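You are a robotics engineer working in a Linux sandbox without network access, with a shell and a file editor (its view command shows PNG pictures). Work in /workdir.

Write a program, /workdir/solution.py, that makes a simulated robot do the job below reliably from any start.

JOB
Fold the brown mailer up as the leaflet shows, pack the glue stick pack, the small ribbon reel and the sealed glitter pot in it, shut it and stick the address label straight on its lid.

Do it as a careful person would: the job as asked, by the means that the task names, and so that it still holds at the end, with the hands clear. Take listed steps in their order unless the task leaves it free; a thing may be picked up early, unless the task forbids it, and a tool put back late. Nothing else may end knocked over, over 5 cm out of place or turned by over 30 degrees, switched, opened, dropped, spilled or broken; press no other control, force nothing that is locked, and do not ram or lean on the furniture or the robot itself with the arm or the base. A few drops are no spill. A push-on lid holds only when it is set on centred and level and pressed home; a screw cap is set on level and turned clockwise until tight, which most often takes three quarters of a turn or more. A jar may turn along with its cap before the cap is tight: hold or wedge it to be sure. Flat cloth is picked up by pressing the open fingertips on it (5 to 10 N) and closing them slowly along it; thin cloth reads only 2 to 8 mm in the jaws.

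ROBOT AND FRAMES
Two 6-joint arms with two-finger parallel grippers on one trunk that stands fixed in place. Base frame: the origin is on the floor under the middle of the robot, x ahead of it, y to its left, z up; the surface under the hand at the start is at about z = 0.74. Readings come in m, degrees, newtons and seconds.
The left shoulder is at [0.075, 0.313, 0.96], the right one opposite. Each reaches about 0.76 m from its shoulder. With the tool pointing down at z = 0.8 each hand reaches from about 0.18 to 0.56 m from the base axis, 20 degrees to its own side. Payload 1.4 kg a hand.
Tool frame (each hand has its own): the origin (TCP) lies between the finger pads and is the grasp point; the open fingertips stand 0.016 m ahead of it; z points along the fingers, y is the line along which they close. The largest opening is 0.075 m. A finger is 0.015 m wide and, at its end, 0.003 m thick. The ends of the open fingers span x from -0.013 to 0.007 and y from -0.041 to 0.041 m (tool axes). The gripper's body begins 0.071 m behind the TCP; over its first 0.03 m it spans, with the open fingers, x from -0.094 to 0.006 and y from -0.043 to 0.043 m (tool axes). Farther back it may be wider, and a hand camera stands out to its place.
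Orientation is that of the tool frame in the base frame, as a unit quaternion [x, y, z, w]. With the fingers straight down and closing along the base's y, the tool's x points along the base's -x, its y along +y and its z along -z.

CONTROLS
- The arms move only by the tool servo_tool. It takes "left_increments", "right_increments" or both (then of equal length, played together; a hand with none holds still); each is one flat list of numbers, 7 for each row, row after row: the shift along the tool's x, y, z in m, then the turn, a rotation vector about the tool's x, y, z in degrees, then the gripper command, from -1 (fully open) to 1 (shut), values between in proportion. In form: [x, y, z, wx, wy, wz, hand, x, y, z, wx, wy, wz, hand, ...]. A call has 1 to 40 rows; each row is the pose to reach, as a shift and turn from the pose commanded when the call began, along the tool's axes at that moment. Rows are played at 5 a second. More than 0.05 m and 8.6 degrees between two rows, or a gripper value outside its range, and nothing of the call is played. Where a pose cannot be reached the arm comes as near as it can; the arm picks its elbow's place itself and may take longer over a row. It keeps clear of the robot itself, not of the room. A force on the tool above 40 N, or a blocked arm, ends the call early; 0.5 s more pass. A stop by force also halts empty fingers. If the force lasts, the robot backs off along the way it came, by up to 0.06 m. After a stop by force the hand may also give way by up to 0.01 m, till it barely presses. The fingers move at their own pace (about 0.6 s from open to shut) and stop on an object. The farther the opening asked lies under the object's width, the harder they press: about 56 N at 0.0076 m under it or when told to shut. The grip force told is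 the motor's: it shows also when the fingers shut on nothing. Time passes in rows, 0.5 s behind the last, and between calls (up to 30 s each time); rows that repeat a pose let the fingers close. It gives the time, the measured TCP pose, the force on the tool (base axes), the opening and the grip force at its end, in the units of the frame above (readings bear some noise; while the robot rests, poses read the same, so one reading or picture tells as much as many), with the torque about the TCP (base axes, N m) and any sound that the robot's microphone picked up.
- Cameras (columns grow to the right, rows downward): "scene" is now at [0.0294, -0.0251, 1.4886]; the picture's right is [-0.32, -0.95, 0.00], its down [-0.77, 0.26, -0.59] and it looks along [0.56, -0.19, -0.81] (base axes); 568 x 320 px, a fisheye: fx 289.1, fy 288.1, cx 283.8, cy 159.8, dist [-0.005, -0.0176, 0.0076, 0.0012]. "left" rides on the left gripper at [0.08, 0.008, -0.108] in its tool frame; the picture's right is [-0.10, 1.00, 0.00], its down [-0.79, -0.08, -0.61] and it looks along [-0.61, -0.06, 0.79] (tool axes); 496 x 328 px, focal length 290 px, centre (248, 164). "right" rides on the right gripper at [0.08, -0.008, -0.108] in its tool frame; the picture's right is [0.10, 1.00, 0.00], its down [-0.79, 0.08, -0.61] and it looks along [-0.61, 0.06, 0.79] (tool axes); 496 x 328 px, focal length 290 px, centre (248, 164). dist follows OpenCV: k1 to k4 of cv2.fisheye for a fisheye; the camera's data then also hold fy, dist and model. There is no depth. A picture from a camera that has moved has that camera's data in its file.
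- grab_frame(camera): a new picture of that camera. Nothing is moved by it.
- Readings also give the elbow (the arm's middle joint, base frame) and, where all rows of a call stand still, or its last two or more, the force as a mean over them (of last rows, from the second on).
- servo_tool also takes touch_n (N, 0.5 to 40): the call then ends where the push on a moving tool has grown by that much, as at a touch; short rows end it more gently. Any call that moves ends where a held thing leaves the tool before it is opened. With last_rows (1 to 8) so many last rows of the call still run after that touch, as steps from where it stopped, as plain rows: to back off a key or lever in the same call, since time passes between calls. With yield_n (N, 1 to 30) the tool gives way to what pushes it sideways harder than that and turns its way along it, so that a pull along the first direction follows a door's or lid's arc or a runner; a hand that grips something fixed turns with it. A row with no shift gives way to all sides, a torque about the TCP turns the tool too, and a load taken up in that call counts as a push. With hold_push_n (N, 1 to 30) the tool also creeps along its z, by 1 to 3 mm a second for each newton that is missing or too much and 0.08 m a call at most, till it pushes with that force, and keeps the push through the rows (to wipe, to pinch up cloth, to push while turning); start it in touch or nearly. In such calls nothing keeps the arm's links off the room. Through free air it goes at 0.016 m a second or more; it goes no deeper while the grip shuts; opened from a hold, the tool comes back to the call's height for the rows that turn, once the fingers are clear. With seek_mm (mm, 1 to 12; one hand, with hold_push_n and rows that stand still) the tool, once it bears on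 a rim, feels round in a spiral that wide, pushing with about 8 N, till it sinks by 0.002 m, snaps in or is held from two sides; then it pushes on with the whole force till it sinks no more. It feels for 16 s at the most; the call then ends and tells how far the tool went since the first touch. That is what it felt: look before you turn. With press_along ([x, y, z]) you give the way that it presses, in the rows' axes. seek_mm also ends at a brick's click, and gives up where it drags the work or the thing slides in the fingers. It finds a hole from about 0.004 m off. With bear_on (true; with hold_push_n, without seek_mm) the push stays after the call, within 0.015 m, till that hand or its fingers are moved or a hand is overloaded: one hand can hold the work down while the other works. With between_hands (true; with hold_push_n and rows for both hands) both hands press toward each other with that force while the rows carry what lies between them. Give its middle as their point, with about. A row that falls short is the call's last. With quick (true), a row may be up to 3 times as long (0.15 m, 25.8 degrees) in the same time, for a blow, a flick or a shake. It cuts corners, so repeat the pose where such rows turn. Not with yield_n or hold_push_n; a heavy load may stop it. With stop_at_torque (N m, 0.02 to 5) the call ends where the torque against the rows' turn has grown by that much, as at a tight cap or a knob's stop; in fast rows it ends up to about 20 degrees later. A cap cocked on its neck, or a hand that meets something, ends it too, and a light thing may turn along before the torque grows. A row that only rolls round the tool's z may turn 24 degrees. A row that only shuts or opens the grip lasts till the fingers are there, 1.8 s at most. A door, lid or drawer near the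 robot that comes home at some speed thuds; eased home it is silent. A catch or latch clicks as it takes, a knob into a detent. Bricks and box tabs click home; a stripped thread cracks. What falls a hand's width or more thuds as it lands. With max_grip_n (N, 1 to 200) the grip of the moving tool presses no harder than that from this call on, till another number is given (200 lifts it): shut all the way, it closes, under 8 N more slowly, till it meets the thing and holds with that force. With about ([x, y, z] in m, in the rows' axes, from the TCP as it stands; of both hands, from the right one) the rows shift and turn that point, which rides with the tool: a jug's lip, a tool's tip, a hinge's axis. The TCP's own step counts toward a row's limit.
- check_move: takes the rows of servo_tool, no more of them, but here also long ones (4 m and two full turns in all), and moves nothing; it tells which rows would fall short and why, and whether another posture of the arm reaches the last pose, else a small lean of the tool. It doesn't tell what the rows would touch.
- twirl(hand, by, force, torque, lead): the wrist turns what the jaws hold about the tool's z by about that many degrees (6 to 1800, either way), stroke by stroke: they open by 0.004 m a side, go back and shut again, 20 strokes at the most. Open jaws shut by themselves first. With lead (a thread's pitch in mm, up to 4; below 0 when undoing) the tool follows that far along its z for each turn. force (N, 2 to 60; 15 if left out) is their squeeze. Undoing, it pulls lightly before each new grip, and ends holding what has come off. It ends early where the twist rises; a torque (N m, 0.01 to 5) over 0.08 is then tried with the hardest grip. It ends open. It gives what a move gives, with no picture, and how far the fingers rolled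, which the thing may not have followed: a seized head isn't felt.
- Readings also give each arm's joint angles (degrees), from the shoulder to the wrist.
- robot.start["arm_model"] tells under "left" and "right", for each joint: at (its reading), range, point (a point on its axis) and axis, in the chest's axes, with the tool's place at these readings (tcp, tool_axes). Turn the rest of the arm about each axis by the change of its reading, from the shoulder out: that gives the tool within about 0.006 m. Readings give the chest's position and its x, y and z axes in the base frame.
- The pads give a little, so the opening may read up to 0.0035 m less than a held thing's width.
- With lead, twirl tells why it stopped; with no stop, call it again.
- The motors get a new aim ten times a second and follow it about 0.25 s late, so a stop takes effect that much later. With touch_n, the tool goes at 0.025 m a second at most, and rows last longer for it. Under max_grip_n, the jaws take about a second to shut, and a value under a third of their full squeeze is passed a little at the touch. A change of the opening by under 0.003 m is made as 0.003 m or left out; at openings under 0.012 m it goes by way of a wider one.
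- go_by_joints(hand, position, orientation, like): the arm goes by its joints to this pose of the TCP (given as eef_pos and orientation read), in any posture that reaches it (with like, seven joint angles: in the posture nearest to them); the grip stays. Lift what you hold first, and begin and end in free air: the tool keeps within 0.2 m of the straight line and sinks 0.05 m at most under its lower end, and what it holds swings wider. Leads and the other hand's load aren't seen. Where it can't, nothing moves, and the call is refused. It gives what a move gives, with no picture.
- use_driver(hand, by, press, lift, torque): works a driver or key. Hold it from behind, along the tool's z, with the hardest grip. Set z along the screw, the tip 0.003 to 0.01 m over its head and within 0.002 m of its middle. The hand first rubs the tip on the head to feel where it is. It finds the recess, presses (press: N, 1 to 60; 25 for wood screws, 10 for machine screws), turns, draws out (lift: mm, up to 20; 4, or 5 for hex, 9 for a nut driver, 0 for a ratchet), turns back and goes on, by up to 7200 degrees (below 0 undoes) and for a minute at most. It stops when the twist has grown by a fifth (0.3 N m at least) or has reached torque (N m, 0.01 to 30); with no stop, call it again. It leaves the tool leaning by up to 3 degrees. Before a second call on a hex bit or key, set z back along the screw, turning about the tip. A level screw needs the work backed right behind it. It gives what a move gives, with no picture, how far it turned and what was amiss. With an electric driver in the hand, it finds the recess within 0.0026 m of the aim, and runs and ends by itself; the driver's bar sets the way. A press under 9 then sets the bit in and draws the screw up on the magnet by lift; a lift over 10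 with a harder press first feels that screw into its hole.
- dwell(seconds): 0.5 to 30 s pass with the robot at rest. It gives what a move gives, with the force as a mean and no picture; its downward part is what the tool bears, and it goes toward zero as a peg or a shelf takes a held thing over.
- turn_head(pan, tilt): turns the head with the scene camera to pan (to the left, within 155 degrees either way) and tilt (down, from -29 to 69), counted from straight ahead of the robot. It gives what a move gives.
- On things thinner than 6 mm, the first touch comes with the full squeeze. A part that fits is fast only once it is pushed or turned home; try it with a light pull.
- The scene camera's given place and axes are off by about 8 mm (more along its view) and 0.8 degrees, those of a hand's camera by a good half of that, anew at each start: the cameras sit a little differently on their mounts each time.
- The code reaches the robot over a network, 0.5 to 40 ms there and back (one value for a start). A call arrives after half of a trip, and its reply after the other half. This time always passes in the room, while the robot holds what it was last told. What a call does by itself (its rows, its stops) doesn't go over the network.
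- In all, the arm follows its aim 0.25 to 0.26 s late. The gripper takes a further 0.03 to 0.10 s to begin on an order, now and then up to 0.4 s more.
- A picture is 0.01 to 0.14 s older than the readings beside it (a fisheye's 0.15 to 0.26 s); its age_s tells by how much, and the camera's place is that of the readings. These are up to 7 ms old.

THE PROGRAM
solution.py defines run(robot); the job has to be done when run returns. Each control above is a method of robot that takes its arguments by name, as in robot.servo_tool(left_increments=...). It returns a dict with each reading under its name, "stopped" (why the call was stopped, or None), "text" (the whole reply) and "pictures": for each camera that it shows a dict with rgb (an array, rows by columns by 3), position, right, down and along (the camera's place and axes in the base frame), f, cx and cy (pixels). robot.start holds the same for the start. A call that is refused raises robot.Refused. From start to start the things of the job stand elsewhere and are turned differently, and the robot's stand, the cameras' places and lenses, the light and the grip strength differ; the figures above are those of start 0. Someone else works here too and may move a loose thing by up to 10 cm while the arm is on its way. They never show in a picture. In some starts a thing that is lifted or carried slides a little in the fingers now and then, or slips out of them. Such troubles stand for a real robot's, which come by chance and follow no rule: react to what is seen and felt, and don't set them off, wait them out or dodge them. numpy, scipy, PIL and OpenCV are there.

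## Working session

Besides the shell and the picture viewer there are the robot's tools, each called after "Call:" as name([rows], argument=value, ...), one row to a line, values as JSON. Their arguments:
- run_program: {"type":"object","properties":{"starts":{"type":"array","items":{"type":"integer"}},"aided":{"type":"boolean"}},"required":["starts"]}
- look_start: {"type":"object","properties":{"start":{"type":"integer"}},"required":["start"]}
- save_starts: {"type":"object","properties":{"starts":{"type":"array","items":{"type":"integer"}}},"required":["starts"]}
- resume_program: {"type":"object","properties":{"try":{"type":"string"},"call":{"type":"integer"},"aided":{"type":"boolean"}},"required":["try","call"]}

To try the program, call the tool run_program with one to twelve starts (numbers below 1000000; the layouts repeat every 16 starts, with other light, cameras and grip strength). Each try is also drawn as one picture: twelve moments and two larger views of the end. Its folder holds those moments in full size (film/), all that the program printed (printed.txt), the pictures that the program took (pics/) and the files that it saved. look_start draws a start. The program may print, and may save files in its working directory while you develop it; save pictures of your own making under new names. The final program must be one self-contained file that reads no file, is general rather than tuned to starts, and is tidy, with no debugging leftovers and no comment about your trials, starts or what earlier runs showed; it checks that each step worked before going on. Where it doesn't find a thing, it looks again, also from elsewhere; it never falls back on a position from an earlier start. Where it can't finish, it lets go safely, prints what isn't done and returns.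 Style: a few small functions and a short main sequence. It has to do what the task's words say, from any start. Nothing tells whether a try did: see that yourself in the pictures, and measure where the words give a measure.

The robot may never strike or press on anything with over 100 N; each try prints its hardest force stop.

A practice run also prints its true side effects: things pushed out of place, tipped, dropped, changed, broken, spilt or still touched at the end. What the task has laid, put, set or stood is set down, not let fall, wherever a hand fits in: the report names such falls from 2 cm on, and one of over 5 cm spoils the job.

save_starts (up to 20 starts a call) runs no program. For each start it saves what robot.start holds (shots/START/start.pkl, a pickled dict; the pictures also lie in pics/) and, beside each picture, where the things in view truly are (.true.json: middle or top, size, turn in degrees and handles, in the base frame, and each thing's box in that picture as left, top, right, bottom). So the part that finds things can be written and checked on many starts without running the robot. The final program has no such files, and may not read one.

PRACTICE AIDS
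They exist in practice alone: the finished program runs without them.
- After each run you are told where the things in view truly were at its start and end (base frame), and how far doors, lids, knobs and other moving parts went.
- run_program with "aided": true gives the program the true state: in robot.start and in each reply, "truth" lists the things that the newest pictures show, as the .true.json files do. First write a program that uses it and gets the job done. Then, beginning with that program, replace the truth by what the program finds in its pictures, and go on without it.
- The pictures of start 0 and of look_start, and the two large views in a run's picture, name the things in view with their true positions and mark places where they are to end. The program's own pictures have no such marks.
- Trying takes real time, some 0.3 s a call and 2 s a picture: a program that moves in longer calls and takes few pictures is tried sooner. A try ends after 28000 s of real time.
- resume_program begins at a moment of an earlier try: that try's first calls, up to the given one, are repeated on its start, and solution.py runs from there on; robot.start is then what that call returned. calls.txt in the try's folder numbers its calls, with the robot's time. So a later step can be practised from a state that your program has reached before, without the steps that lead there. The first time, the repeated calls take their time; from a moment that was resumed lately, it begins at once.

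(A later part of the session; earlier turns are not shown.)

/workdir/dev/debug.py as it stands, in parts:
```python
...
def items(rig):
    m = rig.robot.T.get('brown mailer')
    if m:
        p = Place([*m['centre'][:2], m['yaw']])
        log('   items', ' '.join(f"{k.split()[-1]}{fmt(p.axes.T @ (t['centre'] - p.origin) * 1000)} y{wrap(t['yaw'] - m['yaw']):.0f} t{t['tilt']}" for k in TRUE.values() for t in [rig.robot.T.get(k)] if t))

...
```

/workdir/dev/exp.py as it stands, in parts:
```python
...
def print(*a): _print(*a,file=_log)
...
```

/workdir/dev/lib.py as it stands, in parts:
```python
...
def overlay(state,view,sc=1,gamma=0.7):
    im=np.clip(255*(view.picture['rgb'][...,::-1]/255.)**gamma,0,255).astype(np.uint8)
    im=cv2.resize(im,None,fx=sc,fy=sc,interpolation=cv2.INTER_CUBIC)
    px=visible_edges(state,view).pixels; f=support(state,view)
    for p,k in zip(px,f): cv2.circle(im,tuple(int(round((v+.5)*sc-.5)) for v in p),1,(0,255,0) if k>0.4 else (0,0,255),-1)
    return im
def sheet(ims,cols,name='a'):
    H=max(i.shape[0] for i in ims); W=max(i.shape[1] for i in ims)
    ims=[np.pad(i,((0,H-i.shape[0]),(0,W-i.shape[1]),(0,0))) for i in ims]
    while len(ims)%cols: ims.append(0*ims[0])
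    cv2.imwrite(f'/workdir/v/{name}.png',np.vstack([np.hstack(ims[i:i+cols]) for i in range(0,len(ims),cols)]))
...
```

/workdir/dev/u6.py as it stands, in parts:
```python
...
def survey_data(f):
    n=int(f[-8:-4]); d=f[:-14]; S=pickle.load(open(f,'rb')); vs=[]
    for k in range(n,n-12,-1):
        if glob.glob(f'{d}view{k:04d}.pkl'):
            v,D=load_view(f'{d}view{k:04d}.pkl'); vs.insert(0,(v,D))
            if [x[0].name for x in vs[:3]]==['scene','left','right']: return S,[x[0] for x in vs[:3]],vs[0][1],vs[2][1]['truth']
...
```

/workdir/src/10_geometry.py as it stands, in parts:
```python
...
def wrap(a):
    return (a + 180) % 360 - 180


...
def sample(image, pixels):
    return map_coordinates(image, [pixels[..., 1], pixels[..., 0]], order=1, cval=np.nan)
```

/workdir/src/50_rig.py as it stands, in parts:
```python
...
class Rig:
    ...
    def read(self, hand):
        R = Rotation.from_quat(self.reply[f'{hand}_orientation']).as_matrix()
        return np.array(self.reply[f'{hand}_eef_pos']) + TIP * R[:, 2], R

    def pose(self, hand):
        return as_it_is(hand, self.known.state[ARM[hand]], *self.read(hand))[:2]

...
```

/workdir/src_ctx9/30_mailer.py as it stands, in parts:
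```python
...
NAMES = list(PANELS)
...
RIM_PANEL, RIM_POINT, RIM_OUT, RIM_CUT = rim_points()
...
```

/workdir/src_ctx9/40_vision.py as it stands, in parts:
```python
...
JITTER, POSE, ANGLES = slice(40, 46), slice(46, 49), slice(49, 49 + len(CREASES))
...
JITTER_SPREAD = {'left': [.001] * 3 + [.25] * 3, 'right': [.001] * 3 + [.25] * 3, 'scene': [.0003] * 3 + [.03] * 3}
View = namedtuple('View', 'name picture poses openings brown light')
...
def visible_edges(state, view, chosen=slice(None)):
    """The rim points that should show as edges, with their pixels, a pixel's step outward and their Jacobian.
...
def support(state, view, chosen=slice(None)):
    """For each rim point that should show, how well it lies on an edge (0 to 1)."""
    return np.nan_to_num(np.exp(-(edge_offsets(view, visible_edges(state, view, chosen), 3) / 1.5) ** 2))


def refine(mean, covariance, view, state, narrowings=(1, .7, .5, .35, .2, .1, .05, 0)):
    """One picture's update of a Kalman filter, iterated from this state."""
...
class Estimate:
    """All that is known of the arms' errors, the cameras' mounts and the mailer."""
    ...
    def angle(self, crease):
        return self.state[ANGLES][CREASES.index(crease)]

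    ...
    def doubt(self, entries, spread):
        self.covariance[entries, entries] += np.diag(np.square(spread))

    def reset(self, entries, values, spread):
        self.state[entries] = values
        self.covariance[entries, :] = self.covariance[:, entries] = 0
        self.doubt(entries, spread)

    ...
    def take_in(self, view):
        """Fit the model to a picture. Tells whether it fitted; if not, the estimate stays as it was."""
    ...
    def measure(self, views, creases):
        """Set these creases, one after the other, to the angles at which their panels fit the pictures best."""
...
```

```bash
cd /workdir; cat dev/debug.py dev/full.py dev/ed.py; ls dev runs | head -150 | tr '\n' ' '
```

```text
# ================================================================ DEBUG (not part of the final program)
import pickle, time, traceback, os, glob, builtins
np.set_printoptions(precision=1, suppress=True, linewidth=200)
_log = open('log.txt', 'w', buffering=1)
def log(*a, **k): builtins.print(*a, file=_log, **k)
def fmt(v): return '(' + ' '.join(f'{x:.0f}' for x in v) + ')'
def short(n): return n.replace('brown mailer ', '').replace(' wall', '').replace('lid wing', 'wing').replace('tuck ', '')
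def tiny(n): return n.replace('right ', 'R').replace('left ', 'L').replace(' ear', 'E')
class Proxy:
    def __init__(s, robot): s.r = robot; s.start = robot.start; s.Refused = robot.Refused; s.calls = 0; s.T = {}; s.seen = []; s.note(robot.start); s.t0 = time.time(); s.time = 0
    def note(s, r):
        if r.get('truth'): s.seen = [short(t['name']) for t in r['truth']]
        for t in r.get('truth') or []: s.T[short(t['name'])] = t
        s.time = r.get('time_s', 0)
    def __getattr__(s, name):
        def call(**kw):
            s.calls += 1; r = getattr(s.r, name)(**kw); s.note(r)
            extra = [l for l in r.get('text', '').split('\n') if l and not l.startswith(('left_', 'right_', 'time_s', 'chest', 'head', 'left joints', 'right joints', 'stops so far'))]
            if extra and name != 'grab_frame': log('   >>', ' | '.join(extra)[:300])
            return r
        return call
    shown = {}
    def changed(s):
        o = [n for n in sorted(s.T) if 'now' in s.T[n] and abs(s.T[n]['now'] - s.shown.get(n, 0)) > 0.9]
        s.shown.update({n: s.T[n]['now'] for n in o})
        return ' '.join(f"{tiny(n)}={s.T[n]['now']:.0f}" for n in o)
    def angles(s):
        m = s.T.get('brown mailer')
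        if not m: return ''
        return f"{fmt(1000 * np.array(m['centre']))} {m['yaw']:.0f} t{m['tilt']} " + s.changed()
_move, _view, _take, _wait = Rig.move, Rig.view, Estimate.take_in, Rig.wait
_shots = []
def _dbg_move(rig, paths, *a, **k):
    who = [f.name for f in traceback.extract_stack()[:-1] if not f.name.startswith(('_', '<'))][-1]
    try: _move(rig, paths, *a, **k)
    except Trouble as t:
        log('   !!', t, {h: [round(rig.command(h, w)[1]) for w in ws] for h, ws in paths.items()}); raise
    finally:
        m = rig.mailer(); o = f'{rig.robot.calls} {who}:'
        for h, ws in paths.items():
            tip = rig.pose(h)[0]
            o += f" {h[0]}{fmt(m.axes.T @ (tip - m.origin) * 1000)} e{fmt(m.axes.T @ (tip - ws[-1].tip) * 1000)} F{fmt(m.axes.T @ rig.reply[h + '_contact_force'])} w{rig.width(h) * 1000:.0f}" + (f"/{rig.reply[h + '_finger_force']:.0f}N" if rig.reply[h + '_finger_force'] > 1 and rig.width(h) > 0.0008 else '')
        if who != 'park': log(o, '|', rig.robot.angles())
_grip = Rig.grip
def _dbg_grip(rig, hand, opening, **k):
    w = _grip(rig, hand, opening, **k); m = rig.mailer()
    log(f"{rig.robot.calls} grip {hand[0]}{fmt(m.axes.T @ (rig.pose(hand)[0] - m.origin) * 1000)} F{fmt(m.axes.T @ rig.reply[hand + '_contact_force'])} w{w * 1000:.1f}/{rig.reply[hand + '_finger_force']:.0f}N |", rig.robot.angles()); return w
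Rig.grip = _dbg_grip
def _dbg_wait(rig, s):
    _wait(rig, s)
    if s > 0.6: log(rig.robot.calls, 'wait', s, '|', rig.robot.angles())
def _dbg_view(rig, camera):
    t = dict(rig.robot.T); v = _view(rig, camera); global _rig; _rig = rig
    pickle.dump(dict(name=camera, picture=v.picture, poses=v.poses, openings=v.openings, state=rig.known.state.copy(), covariance=rig.known.covariance.copy(), truth=dict(rig.robot.T), seen=rig.robot.seen), open(f'view{rig.robot.calls:04d}.pkl', 'wb'))
    return v
def _dbg_take(known, view):
    before = known.state.copy(); ok = _take(known, view); f = support(known.state, view); o = ''
    if view.name in SIDE:
        rel = lambda st: Place(st[POSE]).axes.T @ (as_it_is(view.name, st[ARM[view.name]], *view.poses[view.name])[0] - Place(st[POSE]).origin) * 1000
        o = f'dtip{fmt(rel(known.state) - rel(before))}'
    log(f'{_rig.robot.calls}   look {view.name} {"ok" if ok else "FAIL"} n{len(f)} {f.mean() if len(f) else 0:.2f} {o} {fmt(known.pose * [1000, 1000, 1])}', ' '.join(f'{tiny(c)}={known.angle(c):.0f}~{known.spread(c):.0f}' for c in CREASES if abs(known.angle(c)) > 2.5), '|', _rig.robot.angles())
    return ok
Rig.move, Rig.view, Estimate.take_in, Rig.wait = _dbg_move, _dbg_view, _dbg_take, _dbg_wait
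def mark(rig, name):
    pickle.dump(dict(calls=rig.robot.calls, T=rig.robot.T, state=rig.known.state, covariance=rig.known.covariance, rig={k: v for k, v in vars(rig).items() if k not in ('robot', 'reply', 'known', 'room')}, room=vars(rig.room) if getattr(rig, 'room', None) else None), open(f'mark_{name}.pkl', 'wb'))
    log(f'== {name}: call {rig.robot.calls}, t={rig.robot.time:.0f} s, real {time.time() - rig.robot.t0:.0f} s')
def begin(robot, run=None, name=None):
    rig = Rig(Proxy(robot))
    if run:
        d = pickle.load(open(glob.glob(f'/workdir/runs/{run}*/mark_{name}.pkl')[0], 'rb'))
        if d.get('room'): rig.room = Room.__new__(Room); vars(rig.room).update(d['room'])
        vars(rig).update(d['rig']); rig.known.state, rig.known.covariance, rig.robot.calls = d['state'], d['covariance'], d['calls']; rig.robot.T = {**d['T'], **rig.robot.T}
    return rig
def run(robot):
    try: test(robot)
    except Exception: log(traceback.format_exc()[-900:])
def cheat(rig):
    for c in CREASES:
        t = rig.robot.T.get(c) or rig.robot.T.get(c.replace(' top', ' top'))
        if t and 'now' in t: rig.known.expect(c, t['now'], 1.5)
TRUE = {'glue stick pack': 'glue stick pack', 'ribbon reel': 'small ribbon reel', 'glitter pot': 'sealed glitter pot', 'label': 'address label'}
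_spot = Rig.spot
def _dbg_spot(rig, camera, thing, *a, **k):
    s = _spot(rig, camera, thing, *a, **k); t = rig.robot.T.get(TRUE[thing.name])
    log(f'{rig.robot.calls}   spot {camera} {thing.name}:', s and f'{fmt(s.centre * 1000)} y{s.yaw:.1f} f{s.fit:.2f}', t and f"| {fmt(np.array(t['centre']) * 1000)} y{t['yaw']:.0f} t{t['tilt']}"); return s
Rig.spot = _dbg_spot
def items(rig):
    m = rig.robot.T.get('brown mailer')
    if m:
        p = Place([*m['centre'][:2], m['yaw']])
        log('   items', ' '.join(f"{k.split()[-1]}{fmt(p.axes.T @ (t['centre'] - p.origin) * 1000)} y{wrap(t['yaw'] - m['yaw']):.0f} t{t['tilt']}" for k in TRUE.values() for t in [rig.robot.T.get(k)] if t))

CHEAT = True
_survey = survey
def survey(rig, creases):
    before = {c: rig.known.angle(c) for c in creases}; t0 = time.process_time()
    _survey(rig, creases); T = rig.robot.T
    log(f'{rig.robot.calls} SURVEY', ' '.join(f"{tiny(c)} {before[c]:.0f}>{rig.known.angle(c):.0f}/{T.get(c, {}).get('now', np.nan):.0f}" for c in creases), f'cpu{time.process_time() - t0:.1f}')
    pickle.dump(dict(creases=list(creases), before=before), open(f'survey{rig.robot.calls:04d}.pkl', 'wb'))
    if CHEAT:
        for c in CREASES:
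            if 'now' in T.get(c, {}) and abs(T[c]['now'] - rig.known.angle(c)) > 8 and c in creases: log('   CHEAT', c); rig.known.expect(c, T[c]['now'], 2)
_retreat = retreat
def retreat(rig):
    import sys
    log('   TROUBLE', sys._getframe(1).f_locals.get('trouble')); _retreat(rig)
def go(robot, run=None, first=0, last=99):
    rig = begin(robot, run, f's{first}') if run else begin(robot)
    if not run: get_ready(rig); log('edge', rig.room.edge); mark(rig, 's0')
    for k, step in list(enumerate(JOB))[first:last]:
        log('--', k, step.name); carry_out(rig, step); mark(rig, f's{k + 1}')
        if 'pack' in step.name or 'label' in step.name: items(rig)
    log('ALL DONE')
TRIES = 2
def test(robot): go(robot)
def sub(f,a,b,n=1):
    f=f if '/' in f else __import__('glob').glob(f'/workdir/src/{f}*')[0]
    s=open(f).read(); assert a in s,(f,a[:70]); open(f,'w').write(s.replace(a,b,n))
def cut(f,a,b,new):
    f=f if '/' in f else __import__('glob').glob(f'/workdir/src/{f}*')[0]
    s=open(f).read(); i=s.index(a); j=s.index(b,i) if b else len(s); open(f,'w').write(s[:i]+new+s[j:])
dev: armov.py base0.py box.py cal1.py cal2.py cal24.pkl cal3.py cal4.py cam.py core.py debug.py dry.py dry2.py e1.py e10.py e11.py e12.py e13.py e14.py e15.py e16.py e17.py e18.py e19.py e2.py e20.py e3.py e4.py e5.py e6.py e7.py e8.py e9.py ed.py edges.py exp.py fit_arms.py fit_arms2.py fit_arms3.py fit_trunk.py fric.py full.py hand.py k1.py k10.py k11.py k12.py k13.py k14.py k15.py k16.py k17.py k18.py k19.py k2.py k20.py k21.py k22.py k23.py k24.py k25.py k26.py k27.py k3.py k4.py k5.py k6.py k7.py k8.py k9.py kit.py lab.py lay.py layouts.pkl lib.py mont.py ov.py p1.py plan.py plot.py prim.py prim2.py r1.py r10.py r11.py r12.py r13.py r14.py r15.py r16.py r17.py r18.py r19.py r2.py r20.py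 r21.py r22.py r23.py r24.py r25.py r26.py r27.py r28.py r29.py r3.py r4.py r5.py r6.py r7.py r8.py r9.py rect.py side.py t1.py t2.py t3.py t4.py t5.py t6.py trunkpts.pkl u1.py u2.py u3.py u4.py u5.py u6.py vis0.py  runs: 002_start1 003_start9 004_start14 005_start14 006_start14 007_start14 008_start14 009_start14 010_start14 011_start14 012_start14 013_start14 014_start9 015_start14 016_start14 017_start14 018_start6 019_start9 020_start9 021_start14 # Notes (dev)
```

```bash
cd /workdir; cat dev/u6.py dev/lib.py; ls runs/093_start7 | tr '\n' ' ' | cut -c1-900; grep -E "SURVEY|^==" runs/093_start7/log.txt | cut -c1-140
```

```text
exec(open('/workdir/dev/lib.py').read())
def survey_data(f):
    n=int(f[-8:-4]); d=f[:-14]; S=pickle.load(open(f,'rb')); vs=[]
    for k in range(n,n-12,-1):
        if glob.glob(f'{d}view{k:04d}.pkl'):
            v,D=load_view(f'{d}view{k:04d}.pkl'); vs.insert(0,(v,D))
            if [x[0].name for x in vs[:3]]==['scene','left','right']: return S,[x[0] for x in vs[:3]],vs[0][1],vs[2][1]['truth']
if __name__=='__main__':
    S,views,D,T=survey_data('/workdir/runs/093_start7/survey0301.pkl')
    k=Estimate(); k.state,k.covariance=D['state'].copy(),D['covariance'].copy(); print(k.pose,T['brown mailer'])
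    k.doubt(POSE,(.006,.006,3))
    for v in views:
        k.reset(JITTER,0,JITTER_SPREAD[v.name]); st=refine(k.state,k.covariance,v,k.state)[0]; print(v.name,st[POSE],st[ANGLES].round(0),support(st,v).mean())
        j=CREASES.index('lid'); ch=RIM_CARRIED[:,j]&~RIM_CARRIED[:,CREASES.index('left wing')]; o=[]
        for a in range(-12,40,3): st[ANGLES.start+j]=a; f=support(st,v,ch); o.append(f'{(f-.3).sum():.0f}/{len(f)}')
        print(o)
import glob,pickle,time,sys
for f in sorted(glob.glob('/workdir/src/[1-8]*.py')): exec(open(f).read())
np.set_printoptions(precision=2,suppress=True,linewidth=220)
def read_pose(r,h):
    R=Rotation.from_quat(r[h+'_orientation']).as_matrix(); return np.array(r[h+'_eef_pos'])+TIP*R[:,2],R
def view_of(s):
    r=s['read']; return make_view(s['cam'],s['pic'],{h:read_pose(r,h) for h in SIDE},{h:r[h+'_grip_width'] for h in SIDE})
def overlay(state,view,sc=1,gamma=0.7):
    im=np.clip(255*(view.picture['rgb'][...,::-1]/255.)**gamma,0,255).astype(np.uint8)
    im=cv2.resize(im,None,fx=sc,fy=sc,interpolation=cv2.INTER_CUBIC)
    px=visible_edges(state,view).pixels; f=support(state,view)
    for p,k in zip(px,f): cv2.circle(im,tuple(int(round((v+.5)*sc-.5)) for v in p),1,(0,255,0) if k>0.4 else (0,0,255),-1)
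    return im
def sheet(ims,cols,name='a'):
    H=max(i.shape[0] for i in ims); W=max(i.shape[1] for i in ims)
    ims=[np.pad(i,((0,H-i.shape[0]),(0,W-i.shape[1]),(0,0))) for i in ims]
    while len(ims)%cols: ims.append(0*ims[0])
    cv2.imwrite(f'/workdir/v/{name}.png',np.vstack([np.hstack(ims[i:i+cols]) for i in range(0,len(ims),cols)]))
def load_view(f):
    d=pickle.load(open(f,'rb')); return make_view(d['name'],d['picture'],d['poses'],d['openings']),d
def fake_rig(state=None):
    r=Rig.__new__(Rig); r.known=Estimate()
    if state is not None: r.known.state=state.copy()
    return r
calls.txt film film.png log.txt mark_s0.pkl mark_s1.pkl mark_s10.pkl mark_s11.pkl mark_s12.pkl mark_s13.pkl mark_s14.pkl mark_s2.pkl mark_s3.pkl mark_s4.pkl mark_s5.pkl mark_s6.pkl mark_s7.pkl mark_s8.pkl mark_s9.pkl pics printed.txt solution.py survey0045.pkl survey0073.pkl survey0086.pkl survey0096.pkl survey0113.pkl survey0129.pkl survey0145.pkl survey0159.pkl survey0208.pkl survey0222.pkl survey0258.pkl survey0281.pkl survey0301.pkl survey0317.pkl survey0335.pkl survey0344.pkl view0004.pkl view0006.pkl view0008.pkl view0010.pkl view0012.pkl view0014.pkl view0017.pkl view0019.pkl view0021.pkl view0023.pkl view0025.pkl view0027.pkl view0033.pkl view0035.pkl view0040.pkl view0041.pkl view0042.pkl view0043.pkl view0045.pkl view0050.pkl view0055.pkl view0071.pkl view0072.pkl view0073.pkl view0076.pkl view0084.pkl view0085.pkl view0086.pkl view0094.pkl view0095.pkl view0096.pkl view0111.pk
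== s0: call 27, t=0 s, real 86 s
45 SURVEY back -0>-1/-0 front -0>-16/-0 cpu1.2
73 SURVEY back 30>27/27 front 23>16/18 cpu1.4
== s1: call 73, t=0 s, real 329 s
86 SURVEY back 88>88/89 cpu1.0
== s2: call 86, t=0 s, real 414 s
96 SURVEY back 88>86/86 cpu0.9
== s3: call 96, t=0 s, real 448 s
113 SURVEY back 76>74/75 front 88>85/86 cpu1.3
== s4: call 113, t=0 s, real 548 s
129 SURVEY back 74>81/82 front 85>80/82 LbackE 89>91/90 LfrontE 89>85/88 cpu2.2
== s5: call 129, t=0 s, real 659 s
145 SURVEY back 81>82/82 front 80>82/83 RbackE 89>91/91 RfrontE 89>84/83 cpu2.2
== s6: call 145, t=0 s, real 765 s
159 SURVEY Router 23>20/20 cpu0.9
== s7: call 159, t=0 s, real 853 s
208 SURVEY Router 90>87/89 Rinner 90>81/90 cpu1.2
== s8: call 208, t=0 s, real 1061 s
222 SURVEY Louter 23>20/20 cpu0.9
== s9: call 222, t=0 s, real 1159 s
258 SURVEY Louter 90>90/90 Linner 90>84/90 cpu1.1
== s10: call 258, t=0 s, real 1293 s
281 SURVEY lid 1>-0/-2 Rwing 90>88/89 cpu1.3
== s11: call 281, t=0 s, real 1373 s
301 SURVEY lid -0>30/0 Lwing 90>-9/93 cpu1.2
== s12: call 301, t=0 s, real 1450 s
317 SURVEY lid -36>-37/-37 flap 57>51/56 cpu1.1
== s13: call 317, t=0 s, real 1532 s
335 SURVEY  cpu0.3
== s14: call 335, t=0 s, real 1595 s
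344 SURVEY  cpu0.3
```

```bash
cd /workdir; cat > dev/u7.py <<'E'
__name__='x'; exec(open('/workdir/dev/u6.py').read())
S,views,D,T=survey_data('/workdir/runs/093_start7/survey0301.pkl')
k=Estimate(); k.state,k.covariance=D['state'].copy(),D['covariance'].copy()
k.doubt(POSE,(.006,.006,3)); ims=[]
for v in views:
    k.reset(JITTER,0,JITTER_SPREAD[v.name]); st=refine(k.state,k.covariance,v,k.state)[0]
    im=overlay(st,v,2)
    if v.name=='scene': im=im[:,200:900]
    ims.append(im)
sheet([cv2.resize(i,None,fx=.75,fy=.75) for i in ims],2)
print({n:t['now'] for n,t in T.items() if 'now' in t})
E
python3 dev/u7.py
```

```text
{'lid': 0.4, 'flap': 0.8, 'back': 90.6, 'right wing': 88.8, 'left wing': 93.3, 'right back ear': 89.4, 'left back ear': 89.4, 'right outer': 89.5, 'left outer': 89.5, 'right inner': 91.1, 'right top': 88.1, 'front': 90.3, 'right front ear': 89.4, 'left top': 88.4, 'left inner': 90.8, 'left front ear': 89.4}
```

View /workdir/v/a.png

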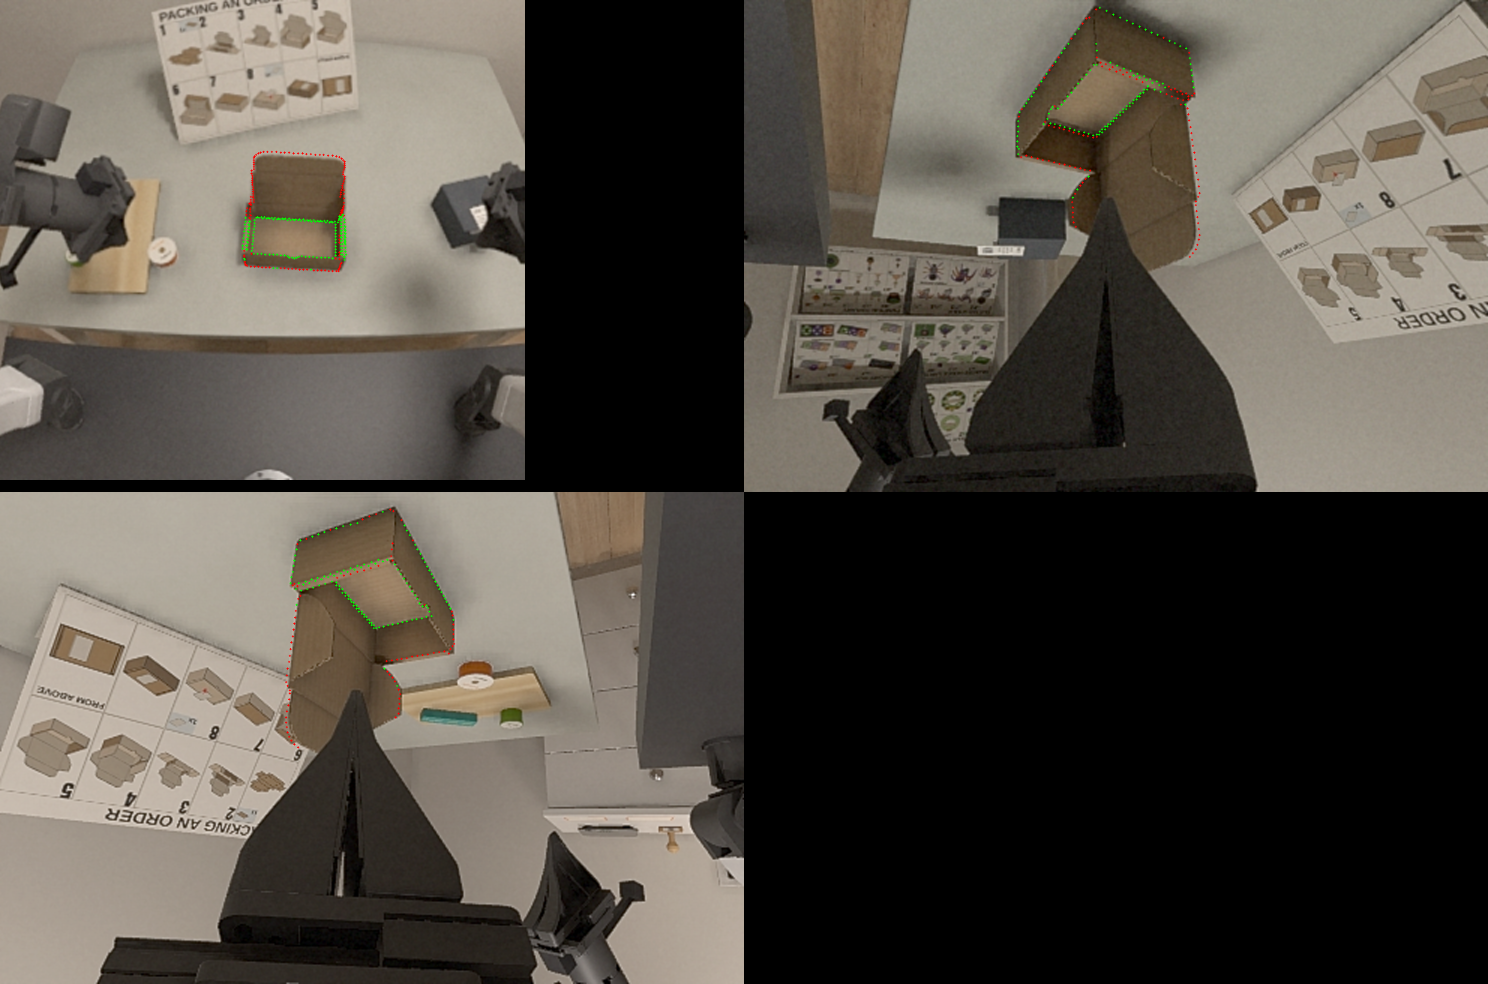

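```bash
cd /workdir; cat > dev/u8.py <<'E'
__name__='x'; exec(open('/workdir/dev/u6.py').read())
S,views,D,T=survey_data('/workdir/runs/093_start7/survey0301.pkl')
k=Estimate(); k.state,k.covariance=D['state'].copy(),D['covariance'].copy()
k.doubt(POSE,(.006,.006,3)); ims=[]
np.set_printoptions(precision=0)
for v in views:
    k.reset(JITTER,0,JITTER_SPREAD[v.name]); st=refine(k.state,k.covariance,v,k.state)[0]
    for name in ('flap','lid','left wing','right outer'):
        e=visible_edges(st,v,RIM_PANEL==NAMES.index(name)); sel=np.flatnonzero(e.shade==0)
        if len(sel)<3: continue
        sel=sel[:6]
        spots=e.pixels[sel,None]+np.arange(-6,7)[:,None]*e.steps[sel,None]
        rgb=np.float32(v.picture['rgb'])
        print(v.name,name,'R',sample(rgb[...,0],spots).mean(0),'R-B',sample(v.brown,spots).mean(0))
E
python3 dev/u8.py
```

```text
scene flap R [ 73.  73.  74.  75.  77.  82. 106. 150. 161. 160. 159. 159. 159.] R-B [38. 38. 38. 38. 37. 35. 32. 29. 28. 27. 26. 26. 25.]
scene lid R [ 66.  64.  63.  60.  55.  51.  46.  57.  93. 132. 153. 159. 159.] R-B [34. 33. 32. 31. 30. 30. 31. 34. 35. 33. 31. 29. 27.]
scene left wing R [ 57.  56.  53.  57.  68.  85.  97. 106. 109. 113. 124. 125. 125.] R-B [30. 31. 31. 31. 32. 31. 29. 26. 23. 22. 22. 23. 23.]
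scene right outer R [ 61.  50.  55.  76. 102. 110. 110. 125. 137. 138. 138. 139. 140.] R-B [33. 33. 36. 41. 46. 47. 43. 34. 27. 24. 23. 23. 24.]
left flap R [ 61.  61.  62.  56.  99. 123. 121. 119. 120. 120. 120. 119. 118.] R-B [30. 30. 28. 24. 21. 19. 19. 19. 19. 19. 19. 19. 18.]
left left wing R [ 52.  51.  49.  45.  47.  95. 132. 127. 127. 127. 127. 127. 127.] R-B [31. 31. 29. 27. 23. 20. 18. 18. 18. 18. 18. 18. 18.]
right flap R [ 71.  69.  69.  69.  61.  98. 132. 128. 116. 114. 126. 147. 151.] R-B [35. 34. 34. 33. 32. 31. 32. 32. 33. 32. 31. 30. 29.]
right left wing R [ 72.  73.  74.  74.  76.  76.  77.  79. 131. 147. 147. 148. 150.] R-B [36. 36. 37. 37. 38. 37. 37. 39. 43. 47. 50. 53. 55.]
right right outer R [ 92.  88.  83.  76.  72.  68.  88. 123. 115. 132. 137. 138. 140.] R-B [36. 37. 37. 37. 37. 35. 31. 27. 24. 23. 22. 22. 22.]
```

```bash
cd /workdir; cat > dev/u9.py <<'E'
__name__='x'; exec(open('/workdir/dev/u6.py').read())
mode=sys.argv[1]; RUN=sys.argv[2] if len(sys.argv)>2 else '093'
def make_view(name, picture, poses, openings):
    rgb = cv2.GaussianBlur(np.float32(picture['rgb']), (0, 0), 0.6); light=rgb.mean(2)
    k = 1 if mode=='old' else min(1.3,np.percentile((rgb[...,0]/(rgb[...,2]+1))[light>60],30))+float(mode)
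    return View(name, picture, poses, openings, rgb[..., 0] - k*rgb[..., 2], light)
errs=[]; sup=[]; pe=[]; bad=[]
for f in sorted(glob.glob(f'/workdir/runs/{RUN}_*/survey*.pkl')):
    r=survey_data(f)
    if not r: continue
    S,views,D,T=r
    k=Estimate(); k.state,k.covariance=D['state'].copy(),D['covariance'].copy()
    k.doubt(POSE,(.006,.006,3)); k.measure(views,S['creases']); ok=sum(k.take_in(v) for v in views)
    sup.append([support(k.state,v).mean() if len(support(k.state,v)) else 0 for v in views])
    m=T['brown mailer']; pe.append(np.r_[(k.pose[:2]-m['centre'][:2])*1000,wrap(k.pose[2]-m['yaw'])])
    for c in S['creases']:
        if 'now' in T.get(c,{}):
            e=k.angle(c)-T[c]['now']; errs.append(e)
            if abs(e)>7: bad.append(f"{f[18:-4].replace('survey','').replace('_start','')} {c} {S['before'][c]:.0f}>{k.angle(c):.0f}/{T[c]['now']:.0f} ok{ok}")
errs=np.abs(errs); print(mode,len(errs),'median',np.median(errs).round(2),'p90',np.percentile(errs,90).round(1),'support',np.mean(sup,0),'pose',np.median(np.abs(pe),0)); print('; '.join(bad))
E
(python3 dev/u9.py old; python3 dev/u9.py 0.2) > /tmp/a.txt 2>&1 & (python3 dev/u9.py 0; python3 dev/u9.py 0.1) > /tmp/b.txt 2>&1; wait; cat /tmp/a.txt /tmp/b.txt
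```

```text
old 145 median 0.65 p90 2.9 support [0.66 0.68 0.72] pose [3.73 1.65 0.39]
start11/0037 front -0>-60/-0 ok0; start7/0045 front -0>-18/-0 ok0; start7/0208 right inner 90>81/90 ok3; start7/0301 lid -0>30/0 ok2; start7/0301 left wing 90>-9/93 ok2
0.2 145 median 1.07 p90 3.2 support [0.75 0.71 0.76] pose [3.82 1.62 0.39]
start11/0037 front -0>-60/-0 ok0; start7/0045 front -0>-36/-0 ok0; start7/0208 right inner 90>79/90 ok3; start7/0301 left wing 90>84/93 ok3
0 145 median 0.8 p90 3.1 support [0.76 0.72 0.77] pose [3.81 1.58 0.38]
start11/0037 front -0>-60/-0 ok0; start7/0045 front -0>-18/-0 ok0; start7/0208 right inner 90>79/90 ok3; start7/0301 left wing 90>84/93 ok3
0.1 145 median 1.04 p90 3.3 support [0.76 0.71 0.76] pose [3.68 1.6  0.36]
start11/0037 front -0>-60/-0 ok0; start4/0059 front -0>18/0 ok0; start7/0045 front -0>-18/-0 ok0; start7/0208 right inner 90>79/90 ok3; start7/0301 left wing 90>84/93 ok3
```

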